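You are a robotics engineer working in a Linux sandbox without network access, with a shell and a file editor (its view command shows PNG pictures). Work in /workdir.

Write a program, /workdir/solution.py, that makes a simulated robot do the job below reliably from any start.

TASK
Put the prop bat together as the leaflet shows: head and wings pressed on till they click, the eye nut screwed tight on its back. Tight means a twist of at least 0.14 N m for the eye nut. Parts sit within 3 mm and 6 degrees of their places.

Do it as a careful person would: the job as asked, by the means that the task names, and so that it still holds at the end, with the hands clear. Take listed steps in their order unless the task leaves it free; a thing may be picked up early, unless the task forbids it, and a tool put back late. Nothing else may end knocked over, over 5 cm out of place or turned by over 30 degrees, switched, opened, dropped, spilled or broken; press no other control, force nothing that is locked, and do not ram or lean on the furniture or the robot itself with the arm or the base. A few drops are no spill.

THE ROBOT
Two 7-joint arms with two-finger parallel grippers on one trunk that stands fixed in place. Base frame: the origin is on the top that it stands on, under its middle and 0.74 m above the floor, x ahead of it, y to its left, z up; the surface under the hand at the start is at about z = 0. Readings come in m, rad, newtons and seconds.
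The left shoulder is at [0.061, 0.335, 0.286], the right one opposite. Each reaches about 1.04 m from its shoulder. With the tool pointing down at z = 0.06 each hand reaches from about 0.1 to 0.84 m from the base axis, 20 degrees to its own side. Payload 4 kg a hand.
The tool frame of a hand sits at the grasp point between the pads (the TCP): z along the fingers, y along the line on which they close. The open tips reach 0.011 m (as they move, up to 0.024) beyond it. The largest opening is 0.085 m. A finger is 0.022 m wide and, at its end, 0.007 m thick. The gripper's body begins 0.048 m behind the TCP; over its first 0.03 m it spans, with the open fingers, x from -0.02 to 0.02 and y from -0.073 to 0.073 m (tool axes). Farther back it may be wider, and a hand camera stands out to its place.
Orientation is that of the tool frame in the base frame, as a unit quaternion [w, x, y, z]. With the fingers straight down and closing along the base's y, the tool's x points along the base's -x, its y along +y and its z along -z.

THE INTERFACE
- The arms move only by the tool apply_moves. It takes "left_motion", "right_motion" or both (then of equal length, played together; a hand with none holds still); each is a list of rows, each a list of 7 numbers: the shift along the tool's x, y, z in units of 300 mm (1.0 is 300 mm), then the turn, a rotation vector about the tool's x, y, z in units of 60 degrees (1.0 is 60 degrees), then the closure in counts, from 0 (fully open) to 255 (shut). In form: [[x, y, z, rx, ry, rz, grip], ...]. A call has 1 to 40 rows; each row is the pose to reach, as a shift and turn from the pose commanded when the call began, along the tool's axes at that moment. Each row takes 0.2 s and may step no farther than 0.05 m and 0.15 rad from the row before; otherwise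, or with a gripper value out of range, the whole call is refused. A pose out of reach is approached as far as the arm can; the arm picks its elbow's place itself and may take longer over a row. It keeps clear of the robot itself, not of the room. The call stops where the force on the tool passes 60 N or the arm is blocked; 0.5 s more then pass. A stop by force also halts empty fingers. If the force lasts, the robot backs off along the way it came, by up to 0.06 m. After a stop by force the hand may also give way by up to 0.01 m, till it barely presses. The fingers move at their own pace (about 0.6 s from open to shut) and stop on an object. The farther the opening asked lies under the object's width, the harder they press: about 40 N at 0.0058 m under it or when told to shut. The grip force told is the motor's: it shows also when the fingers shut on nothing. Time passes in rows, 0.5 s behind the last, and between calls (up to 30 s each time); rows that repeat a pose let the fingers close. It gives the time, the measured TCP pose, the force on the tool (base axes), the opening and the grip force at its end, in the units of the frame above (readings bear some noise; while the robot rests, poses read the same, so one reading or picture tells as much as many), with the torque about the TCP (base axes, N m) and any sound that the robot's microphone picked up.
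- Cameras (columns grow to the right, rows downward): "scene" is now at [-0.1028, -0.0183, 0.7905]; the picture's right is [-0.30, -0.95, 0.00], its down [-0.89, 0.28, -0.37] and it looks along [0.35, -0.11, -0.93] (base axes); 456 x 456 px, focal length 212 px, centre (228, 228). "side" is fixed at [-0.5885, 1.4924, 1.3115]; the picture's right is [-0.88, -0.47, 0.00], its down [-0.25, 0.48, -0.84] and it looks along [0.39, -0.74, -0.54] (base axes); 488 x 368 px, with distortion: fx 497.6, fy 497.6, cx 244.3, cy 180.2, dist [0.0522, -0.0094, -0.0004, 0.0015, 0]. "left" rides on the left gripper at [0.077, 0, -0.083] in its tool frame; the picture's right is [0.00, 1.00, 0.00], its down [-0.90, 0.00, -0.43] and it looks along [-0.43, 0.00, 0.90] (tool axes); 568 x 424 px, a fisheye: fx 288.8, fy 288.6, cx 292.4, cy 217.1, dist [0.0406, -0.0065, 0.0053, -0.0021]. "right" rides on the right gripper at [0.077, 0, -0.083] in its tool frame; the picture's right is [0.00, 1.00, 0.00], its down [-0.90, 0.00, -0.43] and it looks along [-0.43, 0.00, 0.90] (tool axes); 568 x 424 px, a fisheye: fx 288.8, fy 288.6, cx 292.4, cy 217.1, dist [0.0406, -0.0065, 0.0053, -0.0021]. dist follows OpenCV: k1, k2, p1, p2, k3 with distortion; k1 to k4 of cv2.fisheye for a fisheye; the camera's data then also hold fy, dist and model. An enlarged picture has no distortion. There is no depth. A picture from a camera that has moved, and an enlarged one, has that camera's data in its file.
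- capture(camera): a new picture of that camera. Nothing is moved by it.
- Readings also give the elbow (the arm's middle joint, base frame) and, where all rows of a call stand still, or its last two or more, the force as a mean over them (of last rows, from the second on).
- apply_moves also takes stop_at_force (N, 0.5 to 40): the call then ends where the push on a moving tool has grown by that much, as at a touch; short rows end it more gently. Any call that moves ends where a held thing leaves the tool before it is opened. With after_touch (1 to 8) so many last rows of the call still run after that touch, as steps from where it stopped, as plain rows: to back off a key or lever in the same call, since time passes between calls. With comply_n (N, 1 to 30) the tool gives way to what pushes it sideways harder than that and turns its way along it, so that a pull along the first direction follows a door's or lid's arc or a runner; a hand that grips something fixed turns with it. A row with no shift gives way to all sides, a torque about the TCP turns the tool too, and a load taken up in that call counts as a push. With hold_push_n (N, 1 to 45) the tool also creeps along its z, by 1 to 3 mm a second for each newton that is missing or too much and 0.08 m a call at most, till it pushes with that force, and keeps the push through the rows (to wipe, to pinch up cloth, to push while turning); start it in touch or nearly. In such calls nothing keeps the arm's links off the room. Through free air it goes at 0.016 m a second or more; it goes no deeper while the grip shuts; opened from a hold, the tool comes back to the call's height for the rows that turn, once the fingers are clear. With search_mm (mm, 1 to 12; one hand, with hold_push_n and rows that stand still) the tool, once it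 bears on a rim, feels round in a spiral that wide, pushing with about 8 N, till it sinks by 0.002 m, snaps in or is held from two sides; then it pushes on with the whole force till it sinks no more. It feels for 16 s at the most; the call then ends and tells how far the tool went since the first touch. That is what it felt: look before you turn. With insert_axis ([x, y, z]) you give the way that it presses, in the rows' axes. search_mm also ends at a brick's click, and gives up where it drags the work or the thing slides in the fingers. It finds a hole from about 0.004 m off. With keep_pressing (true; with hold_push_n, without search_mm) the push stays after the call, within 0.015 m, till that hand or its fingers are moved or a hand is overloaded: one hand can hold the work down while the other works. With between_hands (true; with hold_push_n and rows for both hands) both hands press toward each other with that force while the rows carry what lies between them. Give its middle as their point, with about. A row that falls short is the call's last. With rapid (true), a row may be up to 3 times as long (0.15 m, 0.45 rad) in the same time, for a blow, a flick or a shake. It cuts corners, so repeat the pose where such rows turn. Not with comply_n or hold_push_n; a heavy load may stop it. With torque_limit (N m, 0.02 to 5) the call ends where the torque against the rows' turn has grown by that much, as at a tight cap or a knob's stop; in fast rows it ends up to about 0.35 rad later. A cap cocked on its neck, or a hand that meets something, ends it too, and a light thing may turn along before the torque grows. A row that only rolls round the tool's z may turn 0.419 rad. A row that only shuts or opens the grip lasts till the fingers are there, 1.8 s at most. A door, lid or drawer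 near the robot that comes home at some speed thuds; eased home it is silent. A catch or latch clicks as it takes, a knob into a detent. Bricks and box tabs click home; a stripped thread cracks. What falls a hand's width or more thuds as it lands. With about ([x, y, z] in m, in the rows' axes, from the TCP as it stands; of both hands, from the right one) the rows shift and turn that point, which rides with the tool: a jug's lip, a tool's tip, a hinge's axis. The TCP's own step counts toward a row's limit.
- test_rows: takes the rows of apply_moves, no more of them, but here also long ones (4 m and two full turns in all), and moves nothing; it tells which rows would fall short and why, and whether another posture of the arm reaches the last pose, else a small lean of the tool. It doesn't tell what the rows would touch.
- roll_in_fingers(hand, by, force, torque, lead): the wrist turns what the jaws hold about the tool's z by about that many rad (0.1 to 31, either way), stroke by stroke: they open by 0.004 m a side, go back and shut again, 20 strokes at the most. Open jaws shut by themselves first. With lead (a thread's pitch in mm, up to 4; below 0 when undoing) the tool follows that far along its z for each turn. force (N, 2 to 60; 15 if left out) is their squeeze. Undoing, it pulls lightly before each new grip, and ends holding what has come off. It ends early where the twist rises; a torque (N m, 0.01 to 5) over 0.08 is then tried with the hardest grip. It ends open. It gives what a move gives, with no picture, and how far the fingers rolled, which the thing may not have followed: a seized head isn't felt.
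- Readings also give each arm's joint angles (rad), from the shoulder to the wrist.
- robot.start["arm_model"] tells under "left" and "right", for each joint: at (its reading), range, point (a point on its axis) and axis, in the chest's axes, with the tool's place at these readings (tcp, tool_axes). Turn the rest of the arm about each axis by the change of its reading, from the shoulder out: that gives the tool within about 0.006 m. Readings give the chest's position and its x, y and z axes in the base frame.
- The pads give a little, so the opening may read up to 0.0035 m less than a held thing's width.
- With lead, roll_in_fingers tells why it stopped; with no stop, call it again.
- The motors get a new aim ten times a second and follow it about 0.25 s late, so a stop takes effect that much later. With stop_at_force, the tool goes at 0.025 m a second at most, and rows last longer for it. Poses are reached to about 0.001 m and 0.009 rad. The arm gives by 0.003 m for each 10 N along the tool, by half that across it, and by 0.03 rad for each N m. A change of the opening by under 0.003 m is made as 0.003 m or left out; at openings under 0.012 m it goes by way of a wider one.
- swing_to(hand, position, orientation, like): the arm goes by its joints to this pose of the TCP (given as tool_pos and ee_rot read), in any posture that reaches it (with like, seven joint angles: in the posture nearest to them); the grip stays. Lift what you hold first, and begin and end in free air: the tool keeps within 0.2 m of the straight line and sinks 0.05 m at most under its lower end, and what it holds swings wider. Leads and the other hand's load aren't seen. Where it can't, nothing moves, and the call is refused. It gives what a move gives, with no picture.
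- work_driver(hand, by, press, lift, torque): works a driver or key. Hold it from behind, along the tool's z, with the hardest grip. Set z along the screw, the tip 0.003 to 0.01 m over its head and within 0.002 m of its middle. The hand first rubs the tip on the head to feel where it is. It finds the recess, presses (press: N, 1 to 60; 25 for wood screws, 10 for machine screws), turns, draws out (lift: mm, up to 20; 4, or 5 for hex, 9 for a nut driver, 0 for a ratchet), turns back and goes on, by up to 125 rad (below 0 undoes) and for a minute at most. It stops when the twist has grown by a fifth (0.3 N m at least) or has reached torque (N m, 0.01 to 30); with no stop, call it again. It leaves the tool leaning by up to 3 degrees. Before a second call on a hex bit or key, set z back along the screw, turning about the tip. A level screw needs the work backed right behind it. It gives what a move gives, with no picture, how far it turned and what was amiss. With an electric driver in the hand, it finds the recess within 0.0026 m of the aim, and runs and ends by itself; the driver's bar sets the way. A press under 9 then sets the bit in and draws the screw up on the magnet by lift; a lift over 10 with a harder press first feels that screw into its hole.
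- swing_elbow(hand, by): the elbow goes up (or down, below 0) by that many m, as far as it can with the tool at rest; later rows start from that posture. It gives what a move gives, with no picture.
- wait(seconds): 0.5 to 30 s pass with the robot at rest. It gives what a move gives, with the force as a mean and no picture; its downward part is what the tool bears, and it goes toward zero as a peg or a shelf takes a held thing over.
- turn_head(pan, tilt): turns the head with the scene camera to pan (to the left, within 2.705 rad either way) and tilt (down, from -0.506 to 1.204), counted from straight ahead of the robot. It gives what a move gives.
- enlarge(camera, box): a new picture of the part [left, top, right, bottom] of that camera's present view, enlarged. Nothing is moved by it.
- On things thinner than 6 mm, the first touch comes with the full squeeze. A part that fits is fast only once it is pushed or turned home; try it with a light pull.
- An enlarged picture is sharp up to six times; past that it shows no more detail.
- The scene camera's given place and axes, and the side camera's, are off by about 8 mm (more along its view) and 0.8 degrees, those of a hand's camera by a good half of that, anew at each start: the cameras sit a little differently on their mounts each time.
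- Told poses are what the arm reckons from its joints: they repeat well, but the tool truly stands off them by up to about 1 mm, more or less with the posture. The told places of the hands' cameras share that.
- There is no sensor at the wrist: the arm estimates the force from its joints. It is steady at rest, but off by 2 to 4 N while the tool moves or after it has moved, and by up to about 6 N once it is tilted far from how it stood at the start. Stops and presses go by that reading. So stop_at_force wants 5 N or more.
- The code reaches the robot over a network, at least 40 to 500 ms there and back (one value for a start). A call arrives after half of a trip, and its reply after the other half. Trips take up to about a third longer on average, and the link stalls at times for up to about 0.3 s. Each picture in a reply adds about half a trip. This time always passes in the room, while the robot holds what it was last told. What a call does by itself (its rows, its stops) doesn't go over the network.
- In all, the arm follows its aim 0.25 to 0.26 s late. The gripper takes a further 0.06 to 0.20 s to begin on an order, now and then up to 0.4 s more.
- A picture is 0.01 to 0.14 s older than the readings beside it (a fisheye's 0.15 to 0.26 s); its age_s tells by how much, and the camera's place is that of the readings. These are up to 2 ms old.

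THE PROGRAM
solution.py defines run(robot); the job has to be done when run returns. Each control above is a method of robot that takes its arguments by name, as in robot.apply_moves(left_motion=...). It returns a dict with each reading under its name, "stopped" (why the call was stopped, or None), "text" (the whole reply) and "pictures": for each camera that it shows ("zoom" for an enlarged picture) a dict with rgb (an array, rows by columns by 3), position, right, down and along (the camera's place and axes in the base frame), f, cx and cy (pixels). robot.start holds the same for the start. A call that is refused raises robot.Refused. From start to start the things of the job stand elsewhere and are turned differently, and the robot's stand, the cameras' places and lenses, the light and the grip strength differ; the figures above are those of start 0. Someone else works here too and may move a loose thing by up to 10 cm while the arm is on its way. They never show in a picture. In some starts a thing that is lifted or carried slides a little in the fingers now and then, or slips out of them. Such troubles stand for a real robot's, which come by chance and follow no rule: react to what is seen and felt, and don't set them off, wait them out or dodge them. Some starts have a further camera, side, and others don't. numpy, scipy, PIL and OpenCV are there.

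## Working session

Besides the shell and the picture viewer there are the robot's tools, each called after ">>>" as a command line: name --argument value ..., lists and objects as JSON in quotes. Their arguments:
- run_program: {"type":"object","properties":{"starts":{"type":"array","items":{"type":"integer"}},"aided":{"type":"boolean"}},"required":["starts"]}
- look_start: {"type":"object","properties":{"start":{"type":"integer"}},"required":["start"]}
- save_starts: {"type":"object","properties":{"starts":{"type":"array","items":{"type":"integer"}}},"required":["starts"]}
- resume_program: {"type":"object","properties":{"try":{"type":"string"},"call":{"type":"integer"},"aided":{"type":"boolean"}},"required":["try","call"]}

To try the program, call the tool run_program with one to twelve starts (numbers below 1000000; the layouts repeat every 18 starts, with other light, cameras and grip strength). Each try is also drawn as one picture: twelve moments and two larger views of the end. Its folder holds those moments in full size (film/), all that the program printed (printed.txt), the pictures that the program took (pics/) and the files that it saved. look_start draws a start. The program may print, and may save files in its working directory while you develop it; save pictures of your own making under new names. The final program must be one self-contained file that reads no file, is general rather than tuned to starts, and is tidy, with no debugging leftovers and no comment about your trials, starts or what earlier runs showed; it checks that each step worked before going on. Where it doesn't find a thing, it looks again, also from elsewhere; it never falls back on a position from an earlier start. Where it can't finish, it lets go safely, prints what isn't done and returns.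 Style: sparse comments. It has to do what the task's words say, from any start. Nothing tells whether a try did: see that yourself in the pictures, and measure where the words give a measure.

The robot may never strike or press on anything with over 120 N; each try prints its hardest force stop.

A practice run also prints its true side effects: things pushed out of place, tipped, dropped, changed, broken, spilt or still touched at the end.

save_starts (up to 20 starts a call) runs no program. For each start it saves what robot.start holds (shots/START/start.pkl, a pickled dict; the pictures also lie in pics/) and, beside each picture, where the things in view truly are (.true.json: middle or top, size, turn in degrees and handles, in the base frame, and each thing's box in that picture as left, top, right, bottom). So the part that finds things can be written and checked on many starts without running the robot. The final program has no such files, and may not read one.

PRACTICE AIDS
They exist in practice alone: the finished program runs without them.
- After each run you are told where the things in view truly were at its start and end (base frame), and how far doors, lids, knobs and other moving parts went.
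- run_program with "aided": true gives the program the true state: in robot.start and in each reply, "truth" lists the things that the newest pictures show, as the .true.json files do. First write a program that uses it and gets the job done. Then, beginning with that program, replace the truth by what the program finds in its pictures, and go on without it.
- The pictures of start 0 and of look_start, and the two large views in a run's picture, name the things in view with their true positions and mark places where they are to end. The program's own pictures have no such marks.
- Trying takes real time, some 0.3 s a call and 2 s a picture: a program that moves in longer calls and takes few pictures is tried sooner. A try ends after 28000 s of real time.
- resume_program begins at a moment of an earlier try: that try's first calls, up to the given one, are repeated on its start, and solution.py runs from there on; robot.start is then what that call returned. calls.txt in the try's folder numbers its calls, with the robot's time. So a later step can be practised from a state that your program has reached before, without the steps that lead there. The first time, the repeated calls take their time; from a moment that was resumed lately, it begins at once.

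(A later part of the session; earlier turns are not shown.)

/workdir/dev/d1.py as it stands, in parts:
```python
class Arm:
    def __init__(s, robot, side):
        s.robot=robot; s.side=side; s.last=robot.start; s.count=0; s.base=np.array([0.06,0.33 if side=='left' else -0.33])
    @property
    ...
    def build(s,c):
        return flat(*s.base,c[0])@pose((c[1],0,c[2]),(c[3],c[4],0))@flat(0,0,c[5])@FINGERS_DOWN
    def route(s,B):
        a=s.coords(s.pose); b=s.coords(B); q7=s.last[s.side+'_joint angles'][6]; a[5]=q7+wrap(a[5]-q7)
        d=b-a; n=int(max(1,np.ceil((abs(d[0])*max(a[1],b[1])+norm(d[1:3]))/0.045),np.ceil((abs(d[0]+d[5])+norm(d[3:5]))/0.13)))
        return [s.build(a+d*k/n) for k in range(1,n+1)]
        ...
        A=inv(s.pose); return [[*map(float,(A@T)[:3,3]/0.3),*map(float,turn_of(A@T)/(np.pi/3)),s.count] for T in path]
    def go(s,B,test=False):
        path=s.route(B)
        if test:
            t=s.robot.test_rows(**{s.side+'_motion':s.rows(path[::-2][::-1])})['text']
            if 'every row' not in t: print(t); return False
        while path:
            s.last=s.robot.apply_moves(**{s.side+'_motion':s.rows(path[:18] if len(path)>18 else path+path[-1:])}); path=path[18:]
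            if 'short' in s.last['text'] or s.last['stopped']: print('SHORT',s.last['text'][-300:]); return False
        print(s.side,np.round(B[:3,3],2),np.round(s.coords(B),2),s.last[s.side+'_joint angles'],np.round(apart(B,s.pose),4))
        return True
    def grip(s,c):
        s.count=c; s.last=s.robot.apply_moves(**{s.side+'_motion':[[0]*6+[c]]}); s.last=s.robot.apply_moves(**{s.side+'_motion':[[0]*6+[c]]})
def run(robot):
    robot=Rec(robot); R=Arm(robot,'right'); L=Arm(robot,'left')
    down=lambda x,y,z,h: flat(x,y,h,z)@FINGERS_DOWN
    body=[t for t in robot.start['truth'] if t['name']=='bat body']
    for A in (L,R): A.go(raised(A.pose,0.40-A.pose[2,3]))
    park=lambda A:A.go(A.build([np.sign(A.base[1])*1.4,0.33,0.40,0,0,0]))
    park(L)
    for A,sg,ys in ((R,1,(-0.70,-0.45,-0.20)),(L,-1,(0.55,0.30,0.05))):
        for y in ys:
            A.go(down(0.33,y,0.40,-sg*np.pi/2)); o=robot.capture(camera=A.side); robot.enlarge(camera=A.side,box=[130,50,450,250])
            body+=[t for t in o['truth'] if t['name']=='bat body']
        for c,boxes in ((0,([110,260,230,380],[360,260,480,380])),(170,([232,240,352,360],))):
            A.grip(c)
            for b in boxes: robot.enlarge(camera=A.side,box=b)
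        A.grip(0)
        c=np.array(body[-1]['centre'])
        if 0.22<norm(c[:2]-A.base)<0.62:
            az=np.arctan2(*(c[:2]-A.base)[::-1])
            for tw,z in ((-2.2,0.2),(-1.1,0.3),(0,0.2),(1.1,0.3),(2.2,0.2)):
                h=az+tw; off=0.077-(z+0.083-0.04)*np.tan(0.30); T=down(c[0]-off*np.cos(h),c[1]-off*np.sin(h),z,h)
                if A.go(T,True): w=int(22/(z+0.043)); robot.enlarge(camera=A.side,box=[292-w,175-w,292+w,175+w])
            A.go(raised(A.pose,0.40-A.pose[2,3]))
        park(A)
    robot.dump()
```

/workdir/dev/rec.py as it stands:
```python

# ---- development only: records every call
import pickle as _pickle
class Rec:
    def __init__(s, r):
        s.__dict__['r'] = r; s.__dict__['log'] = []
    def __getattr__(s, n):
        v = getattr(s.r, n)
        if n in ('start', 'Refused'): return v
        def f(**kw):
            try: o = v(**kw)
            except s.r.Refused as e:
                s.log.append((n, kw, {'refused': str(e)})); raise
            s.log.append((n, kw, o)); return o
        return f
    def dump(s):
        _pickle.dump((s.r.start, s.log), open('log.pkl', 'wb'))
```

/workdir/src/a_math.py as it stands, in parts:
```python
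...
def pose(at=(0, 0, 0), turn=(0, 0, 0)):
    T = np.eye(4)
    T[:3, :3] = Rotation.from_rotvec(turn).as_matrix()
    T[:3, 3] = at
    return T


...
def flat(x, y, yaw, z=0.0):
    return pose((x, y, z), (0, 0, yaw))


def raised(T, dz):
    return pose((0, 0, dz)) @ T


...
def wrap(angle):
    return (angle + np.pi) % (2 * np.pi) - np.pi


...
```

View /workdir/runs/016_start18/film.png

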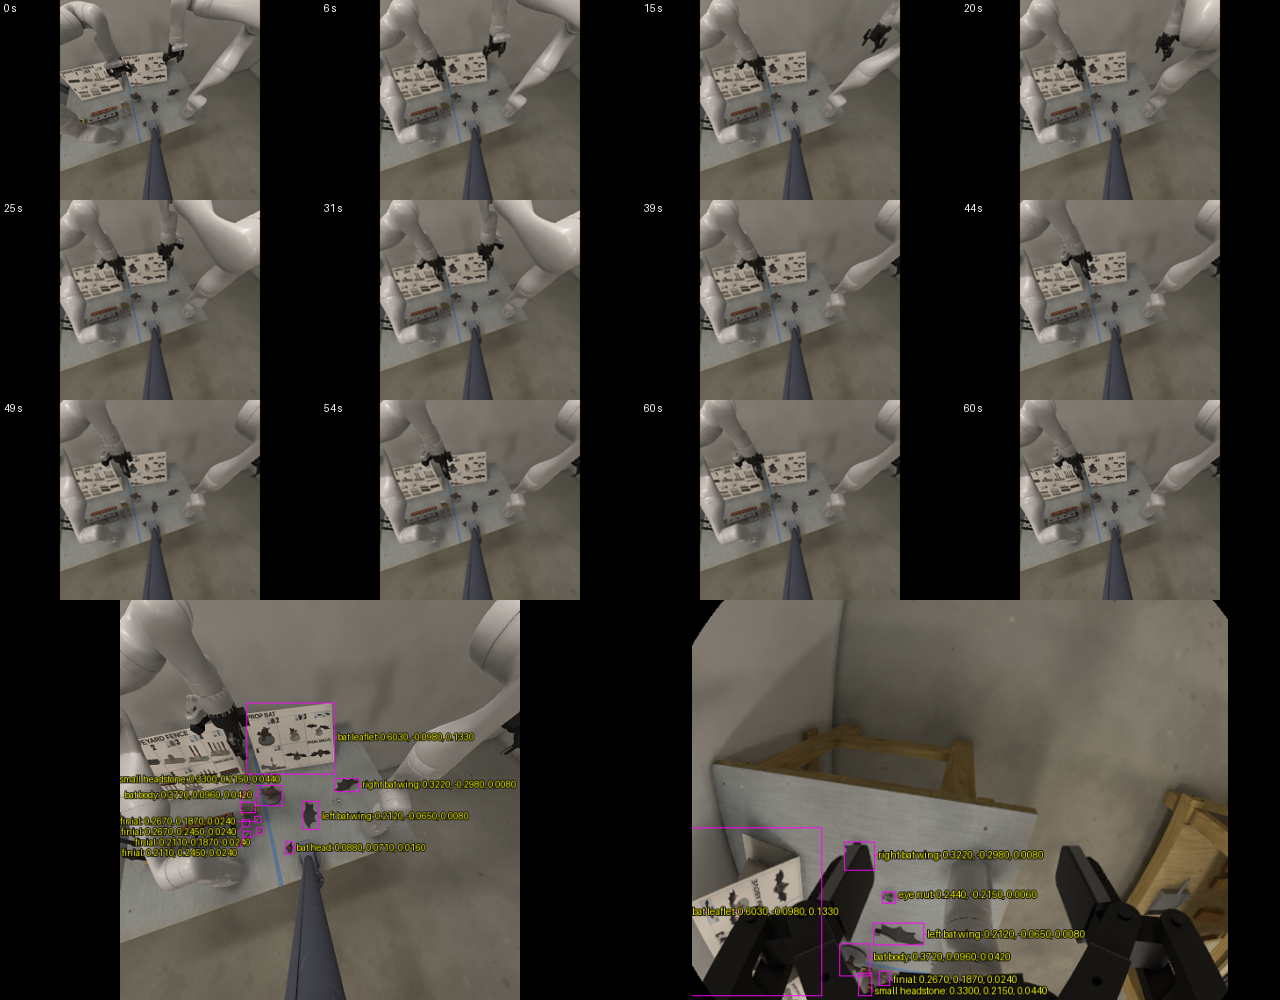

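```bash
cd /workdir && python3 - <<'EOF'
s=open('dev/d1.py').read()
s=s.replace("""s.base=np.array([0.06,0.33 if side=='left' else -0.33])""","""s.base=np.array([0.06,0.33 if side=='left' else -0.33]); s.sg=np.sign(robot.start['arm_model'][side]['axis'][0][2])""")
s=s.replace("q7=s.last[s.side+'_joint angles'][6];","q7=s.sg*s.last[s.side+'_joint angles'][6];")
s=s.replace("def route(s,B):","def route(s,B,near=False):").replace("        d=b-a;","        if near: b[5]=a[5]+wrap(b[5]-a[5])\n        d=b-a;")
s=s.replace("def go(s,B,test=False):\n        path=s.route(B)","def go(s,B,test=False,near=False):\n        path=s.route(B,near)")
s=s.replace("print('SHORT',s.last['text'][-300:])","print('SHORT',[(k,v) for k,v in s.last.items() if 'reach' in k])")
s=s.replace("s.last[s.side+'_joint angles'],np.round(apart","s.last[s.side+'_joint angles'],np.round(s.nominal(B),2),np.round(apart")
s=s.replace("    def grip(s,c):","""    def nominal(s,T):
        d=T[:3,3]-0.3095*T[:3,2]-np.r_[s.base,0.286]; L1,L2=0.421,0.314
        q1=np.arctan2(d[1],d[0]); q4=np.arccos((d@d-L1**2-L2**2)/(2*L1*L2)); q2=np.arctan2(norm(d[:2]),d[2])-np.arctan2(L2*np.sin(q4),L1+L2*np.cos(q4))
        M=inv(flat(0,0,q1)@pose(turn=(0,q2+q4,0)))@T
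        return np.array([s.sg*q1,q2,0,q4,-s.sg*np.arctan2(M[1,2],M[0,2]),np.arccos(M[2,2]),s.sg*wrap(np.pi-np.arctan2(M[2,1],-M[2,0]))])
    def swing(s,T):
        x,y,z,w=Rotation.from_matrix(T[:3,:3]).as_quat().tolist(); q=s.nominal(T); t0=s.last['time_s']
        try: s.last=s.robot.swing_to(hand=s.side,position=T[:3,3].tolist(),orientation=[w,x,y,z],like=q.tolist())
        except s.robot.Refused as e: print('REFUSED',e); return s.go(T)
        print('swing',s.side,np.round(q,2),s.last[s.side+'_joint angles'],s.last['time_s'])
    def elbow(s):
        s.last=s.robot.swing_elbow(hand=s.side,by=0.3); print('   elbow',s.last[s.side+'_joint angles'],s.last['time_s'],s.last['stopped'])
    def grip(s,c):""")
s=s.replace("for A in (L,R): A.go(raised(A.pose,0.40-A.pose[2,3]))","for A in (L,R): A.go(raised(A.pose,0.40-A.pose[2,3]),near=True)")
s=s.replace("1.4,0.33,0.40,0,0,0]))\n    park(L)","1.1,0.45,0.40,0,0,0]))\n    for A in (L,R): A.swing(A.build([np.sign(A.base[1])*1.1,0.45,0.40,0,0,0]))")
s=s.replace("down(0.33,y,0.40,-sg*np.pi/2)","down(0.36,y,0.36,-sg*np.pi/2)")
s=s.replace("            A.go(raised(A.pose,0.40-A.pose[2,3]))","            A.elbow(); A.go(raised(A.pose,0.40-A.pose[2,3]),near=True)")
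s=s.replace("(-0.70,-0.45,-0.20)","(-0.70,-0.45,-0.20,0.05)").replace("(0.55,0.30,0.05)","(0.55,0.30,0.05,-0.2)")
open('dev/d1.py','w').write(s)
EOF
cat src/a_math.py dev/rec.py dev/d1.py > solution.py
```

```text
(no output)
```

>>> run_program --starts '[18]' --aided true

```text
start 18: the program ran to its end; ended at 117 s after 80 calls; force stops 0; side effects: none; picture: runs/017_start18/film.png
truly, at the start (base frame, m): bat body middle [0.372, 0.096, 0.042], turned -109.0 degrees; bat head middle [0.088, 0.071, 0.016], turned 66.0 degrees; left bat wing middle [0.212, -0.065, 0.008], turned 85.0 degrees; right bat wing middle [0.322, -0.298, 0.008], turned 179.0 degrees; eye nut middle [0.244, -0.215, 0.006], turned 155.0 degrees; small headstone middle [0.33, 0.215, 0.044], turned -90.0 degrees; finial middle [0.267, 0.187, 0.024], turned 90.0 degrees; finial middle [0.211, 0.187, 0.024], turned 90.0 degrees; finial middle [0.267, 0.245, 0.024], turned 90.0 degrees; bat leaflet middle [0.603, -0.098, 0.133], turned -98.0 degrees; finial middle [0.211, 0.245, 0.024], turned 90.0 degrees
truly, at the end (base frame, m): bat body middle [0.372, 0.096, 0.042], turned -109.0 degrees; bat head middle [0.088, 0.071, 0.016], turned 66.0 degrees; left bat wing middle [0.212, -0.065, 0.008], turned 85.0 degrees; right bat wing middle [0.322, -0.298, 0.008], turned 179.0 degrees; eye nut middle [0.244, -0.215, 0.006], turned 155.0 degrees; tall picket middle [0.278, 0.653, 0.089], turned -90.0 degrees; short picket middle [0.222, 0.653, 0.074], turned -90.0 degrees; tall picket middle [0.278, 0.597, 0.089], turned -90.0 degrees; short picket middle [0.222, 0.597, 0.074], turned -90.0 degrees
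347, 1.087, -1.506, 1.332, 1.086, 1.627, 1.468] [ 0.94  0.61  0.    1.36 -0.    1.17  2.2 ] [0.001  0.0049]
   elbow [0.927, 0.606, -0.009, 1.363, 0.003, 1.173, 2.206] 61.0 None
right [0.37 0.1  0.4 ] [0.94 0.53 0.4  0.   0.   2.21] [0.927, 0.553, -0.012, 0.806, 0.005, 1.78, 2.206] [ 0.93  0.56  0.    0.8  -0.    1.78  2.21] [0.0004 0.0035]
right [ 0.26 -0.73  0.4 ] [-1.1   0.45  0.4  -0.    0.   -0.  ] [-0.466, 0.44, 1.094, 1.196, -0.398, 1.717, 0.356] [-1.1   0.33  0.    1.16  0.    1.65  0.  ] [0.0011 0.006 ]
left [0.36 0.55 0.36] [ 0.63  0.37  0.36 -0.   -0.    0.94] [-0.637, 0.14, -0.007, 1.536, 0.007, 1.464, -0.942] [-0.63  0.14  0.    1.53 -0.    1.46 -0.94] [0.0006 0.0045]
left [0.36 0.3  0.36] [-0.1   0.3   0.36  0.   -0.    1.67] [-0.213, -0.017, -0.3, 1.705, -0.003, 1.454, -1.658] [ 0.1  -0.02  0.    1.71  0.    1.45 -1.67] [0.0002 0.002 ]
left [0.36 0.05 0.36] [-0.75  0.41  0.36  0.   -0.    2.32] [0.3, 0.286, -0.614, 1.401, 0.162, 1.504, -2.478] [ 0.75  0.23  0.    1.42  0.    1.49 -2.32] [0.0016 0.0028]
left [ 0.36 -0.2   0.36] [-1.06  0.61  0.36  0.   -0.    2.63] [0.958, 0.859, -0.504, 0.41, 0.401, 1.908, -2.735] [ 1.06  0.83  0.    0.41  0.    1.9  -2.63] [0.0009 0.0053]
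left hand would fall short: row 13, 14, 15, 16, 17 (row 13: joint 6, 7 at its end (1 is at the shoulder); short by 0.002 m and 1.326 rad; another posture of the arm reaches the last pose)
left hand would fall short: row 13 (row 13: joint 6, 7 at its end (1 is at the shoulder); short by 0.001 m and 1.065 rad; another posture of the arm reaches the last pose)
left [0.37 0.1  0.2 ] [-0.64  0.39  0.2  -0.   -0.    0.  ] [-0.154, 0.614, -1.216, 1.831, 0.634, 1.155, -0.634] [ 0.64  0.31  0.    1.86 -0.    0.97 -0.  ] [0.0009 0.0043]
left [0.4  0.11 0.3 ] [-0.58  0.4   0.3  -0.   -0.    1.04] [-0.115, 0.401, -0.993, 1.573, 0.337, 1.354, -1.368] [ 0.58  0.24  0.    1.6  -0.    1.3  -1.04] [0.0009 0.008 ]
left [0.37 0.09 0.2 ] [-0.65  0.39  0.2   0.   -0.    2.2 ] [0.168, 0.393, -0.649, 1.836, 0.29, 1.004, -2.496] [ 0.65  0.32  0.    1.85 -0.    0.97 -2.2 ] [0.0011 0.0106]
   elbow [0.278, 0.363, -0.492, 1.838, 0.213, 0.99, -2.419] 108.2 None
left [0.37 0.09 0.4 ] [-0.65  0.39  0.4   0.01 -0.    2.21] [0.274, 0.216, -0.487, 1.342, 0.106, 1.606, -2.306] [ 0.65  0.18  0.    1.36  0.01  1.6  -2.21] [0.0008 0.004 ]
left [0.26 0.73 0.4 ] [ 1.1   0.45  0.4  -0.   -0.    0.  ] [-1.169, 0.328, -0.098, 1.166, 0.028, 1.642, -0.019] [-1.1   0.33  0.    1.16 -0.    1.65 -0.  ] [0.0008 0.0082]
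```

```bash
cd /workdir && cut -c1-220 runs/017_start18/printed.txt
```

```text
left [0.36 0.09 0.4 ] [-0.66  0.39  0.4   0.   -0.   -2.48] [0.436, 0.183, -0.281, 1.367, 0.052, 1.597, 2.431] [0.66 0.17 0.   1.37 0.   1.6  2.48] [0.0006 0.    ]
right [ 0.37 -0.27  0.4 ] [ 0.2   0.32  0.4   0.   -0.    2.94] [2.073, -0.489, 1.241, 1.574, 0.464, 1.719, 2.344] [ 0.2   0.02  0.    1.55 -0.    1.58  2.94] [0.0007 0.002 ]
swing left [-1.1   0.33  0.    1.16 -0.    1.65 -0.  ] [-1.068, 0.33, 0.058, 1.159, -0.021, 1.653, 0.019] 10.4
swing right [-1.1   0.33  0.    1.16  0.    1.65  0.  ] [-1.08, 0.328, 0.035, 1.161, -0.009, 1.651, 0.009] 19.3
right [ 0.36 -0.7   0.36] [-0.89  0.48  0.36 -0.    0.   -0.68] [-0.838, 0.396, 0.087, 1.189, -0.033, 1.562, -0.649] [-0.89  0.4   0.    1.19  0.    1.56 -0.68] [0.0004 0.0053]
right [ 0.36 -0.45  0.36] [-0.38  0.32  0.36 -0.    0.   -1.19] [-0.445, 0.021, -0.063, 1.667, 0.002, 1.447, -1.185] [-0.38  0.03  0.    1.66  0.    1.45 -1.19] [0.0008 0.0087]
right [ 0.36 -0.2   0.36] [ 0.41  0.33  0.36  0.    0.   -1.98] [0.003, 0.051, -0.414, 1.639, 0.016, 1.454, -1.993] [ 0.41  0.04  0.    1.65 -0.    1.45 -1.98] [0.0015 0.0058]
right [0.36 0.05 0.36] [ 0.9   0.48  0.36  0.    0.   -2.47] [0.572, 0.478, -0.585, 1.143, 0.255, 1.592, -2.672] [ 0.9   0.42  0.    1.16 -0.    1.57 -2.47] [0.0005 0.004 ]
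right [0.37 0.1  0.2 ] [ 0.94  0.53  0.2   0.    0.   -2.2 ] [0.613, 0.684, -0.595, 1.349, 0.386, 1.222, -2.489] [ 0.94  0.61  0.    1.36 -0.    1.17 -2.2 ] [0.0007 0.0048]
right [0.4  0.09 0.3 ] [ 0.89  0.54  0.3  -0.    0.   -1.05] [0.494, 0.716, -0.883, 1.068, 0.532, 1.571, -1.401] [ 0.89  0.58  0.    1.09  0.    1.48 -1.05] [0.0002 0.0028]
right [0.37 0.09 0.2 ] [ 0.94  0.53  0.2  -0.   -0.   -0.  ] [0.408, 0.857, -1.098, 1.349, 0.756, 1.381, -0.555] [0.94 0.6  0.   1.38 0.   1.16 0.  ] [0.0003 0.0021]
right [0.36 0.12 0.3 ] [ 0.99  0.54  0.3  -0.   -0.    1.05] [0.487, 0.887, -1.344, 1.065, 0.867, 1.723, 0.506] [0.99 0.58 0.   1.09 0.   1.48 1.05] [0.0008 0.0057]
right [0.37 0.1  0.2 ] [ 0.94  0.53  0.2   0.   -0.    2.2 ] [0.347, 1.087, -1.506, 1.332, 1.086, 1.627, 1.468] [ 0.94  0.61  0.    1.36 -0.    1.17  2.2 ] [0.001  0.0049]
   elbow [0.927, 0.606, -0.009, 1.363, 0.003, 1.173, 2.206] 61.0 None
right [0.37 0.1  0.4 ] [0.94 0.53 0.4  0.   0.   2.21] [0.927, 0.553, -0.012, 0.806, 0.005, 1.78, 2.206] [ 0.93  0.56  0.    0.8  -0.    1.78  2.21] [0.0004 0.0035]
right [ 0.26 -0.73  0.4 ] [-1.1   0.45  0.4  -0.    0.   -0.  ] [-0.466, 0.44, 1.094, 1.196, -0.398, 1.717, 0.356] [-1.1   0.33  0.    1.16  0.    1.65  0.  ] [0.0011 0.006 ]
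left [0.36 0.55 0.36] [ 0.63  0.37  0.36 -0.   -0.    0.94] [-0.637, 0.14, -0.007, 1.536, 0.007, 1.464, -0.942] [-0.63  0.14  0.    1.53 -0.    1.46 -0.94] [0.0006 0.0045]
left [0.36 0.3  0.36] [-0.1   0.3   0.36  0.   -0.    1.67] [-0.213, -0.017, -0.3, 1.705, -0.003, 1.454, -1.658] [ 0.1  -0.02  0.    1.71  0.    1.45 -1.67] [0.0002 0.002 ]
left [0.36 0.05 0.36] [-0.75  0.41  0.36  0.   -0.    2.32] [0.3, 0.286, -0.614, 1.401, 0.162, 1.504, -2.478] [ 0.75  0.23  0.    1.42  0.    1.49 -2.32] [0.0016 0.0028]
left [ 0.36 -0.2   0.36] [-1.06  0.61  0.36  0.   -0.    2.63] [0.958, 0.859, -0.504, 0.41, 0.401, 1.908, -2.735] [ 1.06  0.83  0.    0.41  0.    1.9  -2.63] [0.0009 0.0053]
left hand would fall short: row 13, 14, 15, 16, 17 (row 13: joint 6, 7 at its end (1 is at the shoulder); short by 0.002 m and 1.326 rad; another posture of the arm reaches the last pose)
left hand would fall short: row 13 (row 13: joint 6, 7 at its end (1 is at the shoulder); short by 0.001 m and 1.065 rad; another posture of the arm reaches the last pose)
left [0.37 0.1  0.2 ] [-0.64  0.39  0.2  -0.   -0.    0.  ] [-0.154, 0.614, -1.216, 1.831, 0.634, 1.155, -0.634] [ 0.64  0.31  0.    1.86 -0.    0.97 -0.  ] [0.0009 0.0043]
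left [0.4  0.11 0.3 ] [-0.58  0.4   0.3  -0.   -0.    1.04] [-0.115, 0.401, -0.993, 1.573, 0.337, 1.354, -1.368] [ 0.58  0.24  0.    1.6  -0.    1.3  -1.04] [0.0009 0.008 ]
left [0.37 0.09 0.2 ] [-0.65  0.39  0.2   0.   -0.    2.2 ] [0.168, 0.393, -0.649, 1.836, 0.29, 1.004, -2.496] [ 0.65  0.32  0.    1.85 -0.    0.97 -2.2 ] [0.0011 0.0106]
   elbow [0.278, 0.363, -0.492, 1.838, 0.213, 0.99, -2.419] 108.2 None
left [0.37 0.09 0.4 ] [-0.65  0.39  0.4   0.01 -0.    2.21] [0.274, 0.216, -0.487, 1.342, 0.106, 1.606, -2.306] [ 0.65  0.18  0.    1.36  0.01  1.6  -2.21] [0.0008 0.004 ]
left [0.26 0.73 0.4 ] [ 1.1   0.45  0.4  -0.   -0.    0.  ] [-1.169, 0.328, -0.098, 1.166, 0.028, 1.642, -0.019] [-1.1   0.33  0.    1.16 -0.    1.65 -0.  ] [0.0008 0.0082]
```

>>> run_program --starts '[19,20,21,22,23,24,25,26,27,30,31,32]' --aided true

```text
start 19: the program ran to its end; ended at 125 s after 81 calls; force stops 0; side effects: none; picture: runs/018_start19/film.png
truly, at the start (base frame, m): bat body middle [0.272, 0.119, 0.042], turned 90.0 degrees; bat head middle [0.348, -0.105, 0.016], turned 25.0 degrees; left bat wing middle [0.191, -0.168, 0.008], turned 129.0 degrees; right bat wing middle [0.361, -0.257, 0.008], turned 91.0 degrees; eye nut middle [0.425, -0.127, 0.006], turned -87.0 degrees; bat leaflet middle [0.605, 0.06, 0.133], turned -89.0 degrees; small headstone middle [0.33, 0.315, 0.044], turned -90.0 degrees; finial middle [0.267, 0.287, 0.024], turned 90.0 degrees; finial middle [0.211, 0.287, 0.024], turned 90.0 degrees; finial middle [0.267, 0.345, 0.024], turned 90.0 degrees; finial middle [0.211, 0.345, 0.024], turned 90.0 degrees
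truly, at the end (base frame, m): bat body middle [0.272, 0.119, 0.042], turned 90.0 degrees; bat head middle [0.348, -0.105, 0.016], turned 25.0 degrees; left bat wing middle [0.191, -0.168, 0.008], turned 129.0 degrees; right bat wing middle [0.361, -0.257, 0.008], turned 91.0 degrees; eye nut middle [0.425, -0.127, 0.006], turned -87.0 degrees; tall picket middle [0.278, 0.697, 0.089], turned -90.0 degrees
0.476, 1.112, -1.609, 1.461, 1.117, 1.651, 1.36] [ 1.13  0.54  0.    1.49 -0.    1.12  2.2 ] [0.0011 0.0062]
   elbow [0.953, 0.555, -0.271, 1.482, 0.155, 1.124, 2.072] 63.8 None
right [0.27 0.12 0.4 ] [ 1.13  0.5   0.4   0.   -0.    2.2 ] [0.983, 0.473, -0.276, 0.96, 0.124, 1.719, 2.114] [ 1.12  0.46  0.    0.97 -0.    1.71  2.2 ] [0.001 0.   ]
right [ 0.26 -0.73  0.4 ] [-1.1   0.45  0.4  -0.    0.   -0.  ] [-0.546, 0.401, 0.918, 1.18, -0.316, 1.7, 0.284] [-1.1   0.33  0.    1.16  0.    1.65  0.  ] [0.0012 0.0043]
left [0.36 0.55 0.36] [ 0.63  0.37  0.36 -0.   -0.    0.94] [-0.66, 0.141, -0.033, 1.534, 0.009, 1.463, -0.946] [-0.63  0.14  0.    1.53 -0.    1.46 -0.94] [0.0008 0.0053]
left [0.36 0.3  0.36] [-0.1   0.3   0.36  0.   -0.    1.67] [-0.237, -0.021, -0.321, 1.705, -0.007, 1.454, -1.656] [ 0.1  -0.02  0.    1.71  0.    1.45 -1.67] [0.001 0.004]
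left [0.36 0.05 0.36] [-0.75  0.41  0.36  0.   -0.    2.32] [0.297, 0.288, -0.623, 1.405, 0.168, 1.503, -2.478] [ 0.75  0.23  0.    1.42  0.    1.49 -2.32] [0.0006 0.0057]
left [ 0.36 -0.2   0.36] [-1.06  0.61  0.36  0.   -0.    2.63] [0.963, 0.869, -0.492, 0.387, 0.391, 1.923, -2.73] [ 1.06  0.83  0.    0.41  0.    1.9  -2.63] [0.0002 0.0072]
left hand would fall short: row 13, 14, 15, 16 (row 13: joint 6, 7 at its end (1 is at the shoulder); short by 0.002 m and 1.1 rad; another posture of the arm reaches the last pose)
left hand would fall short: row 13, 14 (row 13: joint 6, 7 at its end (1 is at the shoulder); short by 0.003 m and 1.152 rad; another posture of the arm reaches the last pose)
left [0.27 0.12 0.2 ] [-0.78  0.3   0.2  -0.    0.    0.  ] [-0.274, 0.461, -1.408, 2.086, 0.531, 1.047, -0.62] [ 0.78  0.12  0.    2.12 -0.    0.9  -0.  ] [0.0006 0.0053]
left [0.3  0.13 0.3 ] [-0.7   0.31  0.3  -0.   -0.    1.02] [-0.435, 0.161, -1.269, 1.827, 0.161, 1.265, -1.199] [ 0.7   0.04  0.    1.85 -0.    1.26 -1.02] [0.0006 0.0053]
left [0.27 0.12 0.2 ] [-0.79  0.3   0.2   0.   -0.    2.2 ] [-0.012, 0.232, -0.93, 2.087, 0.23, 0.929, -2.461] [ 0.79  0.13  0.    2.11 -0.    0.9  -2.2 ] [0.0008 0.0034]
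   elbow [0.291, 0.164, -0.555, 2.096, 0.106, 0.911, -2.32] 114.9 None
left [0.27 0.12 0.4 ] [-0.79  0.3   0.4   0.    0.    2.2 ] [0.239, -0.023, -0.52, 1.58, -0.012, 1.583, -2.175] [ 0.79 -0.03  0.    1.59  0.    1.58 -2.2 ] [0.0007 0.    ]
left [0.26 0.73 0.4 ] [ 1.1   0.45  0.4  -0.   -0.    0.  ] [-1.007, 0.33, 0.148, 1.161, -0.045, 1.653, 0.045] [-1.1   0.33  0.    1.16 -0.    1.65 -0.  ] [0.0015 0.0026]

start 20: the program ran to its end; ended at 90 s after 64 calls; force stops 0; side effects: none; picture: runs/018_start20/film.png
truly, at the start (base frame, m): bat body middle [0.15, -0.225, 0.042], turned -1.0 degrees; bat head middle [0.323, -0.244, 0.016], turned -115.0 degrees; left bat wing middle [0.176, -0.455, 0.008], turned -134.0 degrees; right bat wing middle [0.29, -0.072, 0.008], turned 164.0 degrees; eye nut middle [0.31, -0.425, 0.006], turned 90.0 degrees; bat leaflet middle [0.554, -0.225, 0.133], turned -84.0 degrees; small headstone middle [0.33, 0.115, 0.044], turned -90.0 degrees; finial middle [0.267, 0.087, 0.024], turned 90.0 degrees; finial middle [0.267, 0.145, 0.024], turned 90.0 degrees; finial middle [0.211, 0.087, 0.024], turned 90.0 degrees
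truly, at the end (base frame, m): bat body middle [0.15, -0.225, 0.042], turned -1.0 degrees; bat head middle [0.323, -0.244, 0.016], turned -115.0 degrees; left bat wing middle [0.176, -0.455, 0.008], turned -134.0 degrees; right bat wing middle [0.29, -0.072, 0.008], turned 164.0 degrees; eye nut middle [0.31, -0.425, 0.006], turned 90.0 degrees; tall picket middle [0.278, 0.497, 0.089], turned -90.0 degrees; short picket middle [0.222, 0.497, 0.074], turned -90.0 degrees
.36  0.    0.   -1.98] [0.01, 0.058, -0.419, 1.639, 0.024, 1.457, -2.002] [ 0.41  0.04  0.    1.65 -0.    1.45 -1.98] [0.0009 0.0065]
right [0.36 0.05 0.36] [ 0.9   0.48  0.36  0.    0.   -2.47] [0.572, 0.475, -0.588, 1.147, 0.262, 1.59, -2.674] [ 0.9   0.42  0.    1.16 -0.    1.57 -2.47] [0.0006 0.0063]
right [ 0.26 -0.73  0.4 ] [-1.1   0.45  0.4  -0.    0.   -0.  ] [-1.375, 0.363, -0.438, 1.147, 0.152, 1.663, -0.127] [-1.1   0.33  0.    1.16  0.    1.65  0.  ] [0.0012 0.0028]
left [0.36 0.55 0.36] [ 0.63  0.37  0.36 -0.   -0.    0.94] [-0.642, 0.145, -0.012, 1.532, 0.007, 1.464, -0.944] [-0.63  0.14  0.    1.53 -0.    1.46 -0.94] [0.0012 0.0049]
left [0.36 0.3  0.36] [-0.1   0.3   0.36  0.   -0.    1.67] [-0.215, -0.017, -0.307, 1.703, 0.0, 1.457, -1.663] [ 0.1  -0.02  0.    1.71  0.    1.45 -1.67] [0.0009 0.0063]
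left [0.36 0.05 0.36] [-0.75  0.41  0.36  0.   -0.    2.32] [0.304, 0.284, -0.614, 1.403, 0.166, 1.501, -2.482] [ 0.75  0.23  0.    1.42  0.    1.49 -2.32] [0.0012 0.0032]
left [ 0.36 -0.2   0.36] [-1.06  0.61  0.36  0.   -0.    2.63] [0.955, 0.855, -0.492, 0.414, 0.384, 1.906, -2.726] [ 1.06  0.83  0.    0.41  0.    1.9  -2.63] [0.0017 0.0085]
left hand would fall short: row 13, 14, 15, 16, 17, 18, 19, 20 (row 13: joint 6, 7 at its end (1 is at the shoulder); short by 0.005 m and 2.025 rad; another posture of the arm reaches the last pose)
left hand would fall short: row 13, 14, 15, 16 (row 13: joint 6, 7 at its end (1 is at the shoulder); short by 0.006 m and 2.269 rad; another posture of the arm reaches the last pose)
left [ 0.15 -0.22  0.2 ] [-1.41  0.56  0.2  -0.    0.   -0.  ] [0.941, 0.918, -1.084, 1.208, 0.791, 1.442, -0.518] [ 1.41  0.68  0.    1.23 -0.    1.23 -0.  ] [0.0004 0.0049]
left [ 0.18 -0.23  0.3 ] [-1.36  0.58  0.3  -0.   -0.    1.05] [1.028, 0.801, -0.89, 0.902, 0.592, 1.641, -1.374] [ 1.36  0.67  0.    0.92 -0.    1.55 -1.05] [0.0006 0.0064]
left [ 0.15 -0.23  0.2 ] [-1.41  0.56  0.2   0.   -0.    2.2 ] [1.107, 0.77, -0.625, 1.197, 0.435, 1.309, -2.491] [ 1.41  0.69  0.    1.22  0.    1.24 -2.2 ] [0.0012 0.006 ]
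   elbow [1.229, 0.719, -0.358, 1.203, 0.244, 1.267, -2.363] 79.5 None
left [ 0.15 -0.23  0.4 ] [-1.41  0.56  0.4   0.    0.    2.2 ] [1.314, 0.698, -0.323, 0.574, 0.216, 1.894, -2.281] [ 1.41  0.68  0.    0.58  0.    1.89 -2.2 ] [0.0006 0.    ]
left [0.26 0.73 0.4 ] [ 1.1   0.45  0.4  -0.   -0.    0.  ] [-1.114, 0.332, -0.014, 1.161, 0.002, 1.653, 0.002] [-1.1   0.33  0.    1.16 -0.    1.65 -0.  ] [0.0015 0.0048]

start 21: the program ran to its end; ended at 99 s after 81 calls; force stops 0; side effects: none; picture: runs/018_start21/film.png
truly, at the start (base frame, m): bat body middle [0.233, -0.095, 0.042], turned -126.0 degrees; bat head middle [0.171, 0.217, 0.016], turned -60.0 degrees; left bat wing middle [0.268, -0.287, 0.008], turned 166.0 degrees; right bat wing middle [0.366, 0.088, 0.008], turned 136.0 degrees; eye nut middle [0.415, -0.087, 0.006], turned 87.0 degrees; bat leaflet middle [0.596, -0.071, 0.133], turned -86.0 degrees; small headstone middle [0.33, 0.315, 0.044], turned -90.0 degrees; finial middle [0.267, 0.287, 0.024], turned 90.0 degrees; finial middle [0.211, 0.287, 0.024], turned 90.0 degrees; finial middle [0.267, 0.345, 0.024], turned 90.0 degrees
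truly, at the end (base frame, m): bat body middle [0.233, -0.095, 0.042], turned -126.0 degrees; bat head middle [0.171, 0.217, 0.016], turned -60.0 degrees; left bat wing middle [0.268, -0.287, 0.008], turned 166.0 degrees; right bat wing middle [0.366, 0.088, 0.008], turned 136.0 degrees; eye nut middle [0.415, -0.087, 0.006], turned 87.0 degrees; tall picket middle [0.278, 0.697, 0.089], turned -90.0 degrees; short picket middle [0.222, 0.697, 0.074], turned -90.0 degrees
494, 1.011, 1.634] [ 0.93  0.11  0.    2.13 -0.    0.9   2.21] [0.0011 0.0042]
   elbow [0.093, 0.218, -0.965, 2.108, 0.223, 0.918, 1.955] 49.8 None
right [ 0.23 -0.09  0.4 ] [ 0.93  0.29  0.4   0.   -0.    2.21] [-0.093, -0.056, -0.937, 1.588, -0.047, 1.583, 2.293] [ 0.93 -0.05  0.    1.61 -0.    1.58  2.21] [0.0007 0.0028]
right [ 0.26 -0.73  0.4 ] [-1.1   0.45  0.4  -0.    0.   -0.  ] [-1.004, 0.326, 0.161, 1.166, -0.056, 1.651, 0.047] [-1.1   0.33  0.    1.16  0.    1.65  0.  ] [0.0007 0.0053]
left [0.36 0.55 0.36] [ 0.63  0.37  0.36 -0.   -0.    0.94] [-0.642, 0.145, -0.016, 1.532, 0.01, 1.468, -0.942] [-0.63  0.14  0.    1.53 -0.    1.46 -0.94] [0.0008 0.0087]
left [0.36 0.3  0.36] [-0.1   0.3   0.36  0.   -0.    1.67] [-0.222, -0.017, -0.307, 1.703, -0.003, 1.452, -1.656] [ 0.1  -0.02  0.    1.71  0.    1.45 -1.67] [0.001  0.0035]
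left [0.36 0.05 0.36] [-0.75  0.41  0.36  0.   -0.    2.32] [0.302, 0.29, -0.613, 1.4, 0.162, 1.503, -2.478] [ 0.75  0.23  0.    1.42  0.    1.49 -2.32] [0.0014 0.0047]
left [ 0.36 -0.2   0.36] [-1.06  0.61  0.36  0.   -0.    2.63] [0.96, 0.86, -0.492, 0.405, 0.393, 1.911, -2.731] [ 1.06  0.83  0.    0.41  0.    1.9  -2.63] [0.0007 0.004 ]
left hand would fall short: row 13, 14, 15, 16, 17, 18, 19, 20 (row 13: joint 6, 7 at its end (1 is at the shoulder); short by 0.003 m and 1.885 rad; another posture of the arm reaches the last pose)
left hand would fall short: row 13, 14, 15 (row 13: the arm would meet the robot's body; short by 0.004 m and 1.955 rad; another posture of the arm reaches the last pose)
left [ 0.23 -0.09  0.2 ] [-1.18  0.46  0.2  -0.   -0.    0.  ] [0.508, 0.775, -1.213, 1.607, 0.75, 1.299, -0.658] [ 1.18  0.45  0.    1.64 -0.    1.05 -0.  ] [0.0002 0.0029]
left [ 0.26 -0.1   0.3 ] [-1.13  0.47  0.3  -0.   -0.    1.05] [0.559, 0.578, -0.997, 1.356, 0.478, 1.454, -1.44] [ 1.13  0.4   0.    1.37 -0.    1.37 -1.05] [0.0007 0.0071]
left [ 0.23 -0.1   0.2 ] [-1.19  0.46  0.2   0.   -0.    2.2 ] [0.764, 0.552, -0.651, 1.599, 0.354, 1.122, -2.52] [ 1.19  0.46  0.    1.63  0.    1.06 -2.2 ] [0.0007 0.0085]
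   elbow [1.023, 0.478, -0.237, 1.609, 0.119, 1.079, -2.309] 90.6 None
left [ 0.23 -0.1   0.4 ] [-1.19  0.46  0.4  -0.    0.01  2.21] [1.042, 0.374, -0.234, 1.108, 0.08, 1.677, -2.269] [ 1.19  0.36  0.    1.11 -0.    1.67 -2.2 ] [0.0007 0.    ]
left [0.26 0.73 0.4 ] [ 1.1   0.45  0.4  -0.   -0.    0.  ] [-0.934, 0.33, 0.258, 1.162, -0.08, 1.658, 0.073] [-1.1   0.33  0.    1.16 -0.    1.65 -0.  ] [0.0007 0.004 ]

start 22: the program ran to its end; ended at 89 s after 67 calls; force stops 0; side effects: none; picture: runs/018_start22/film.png
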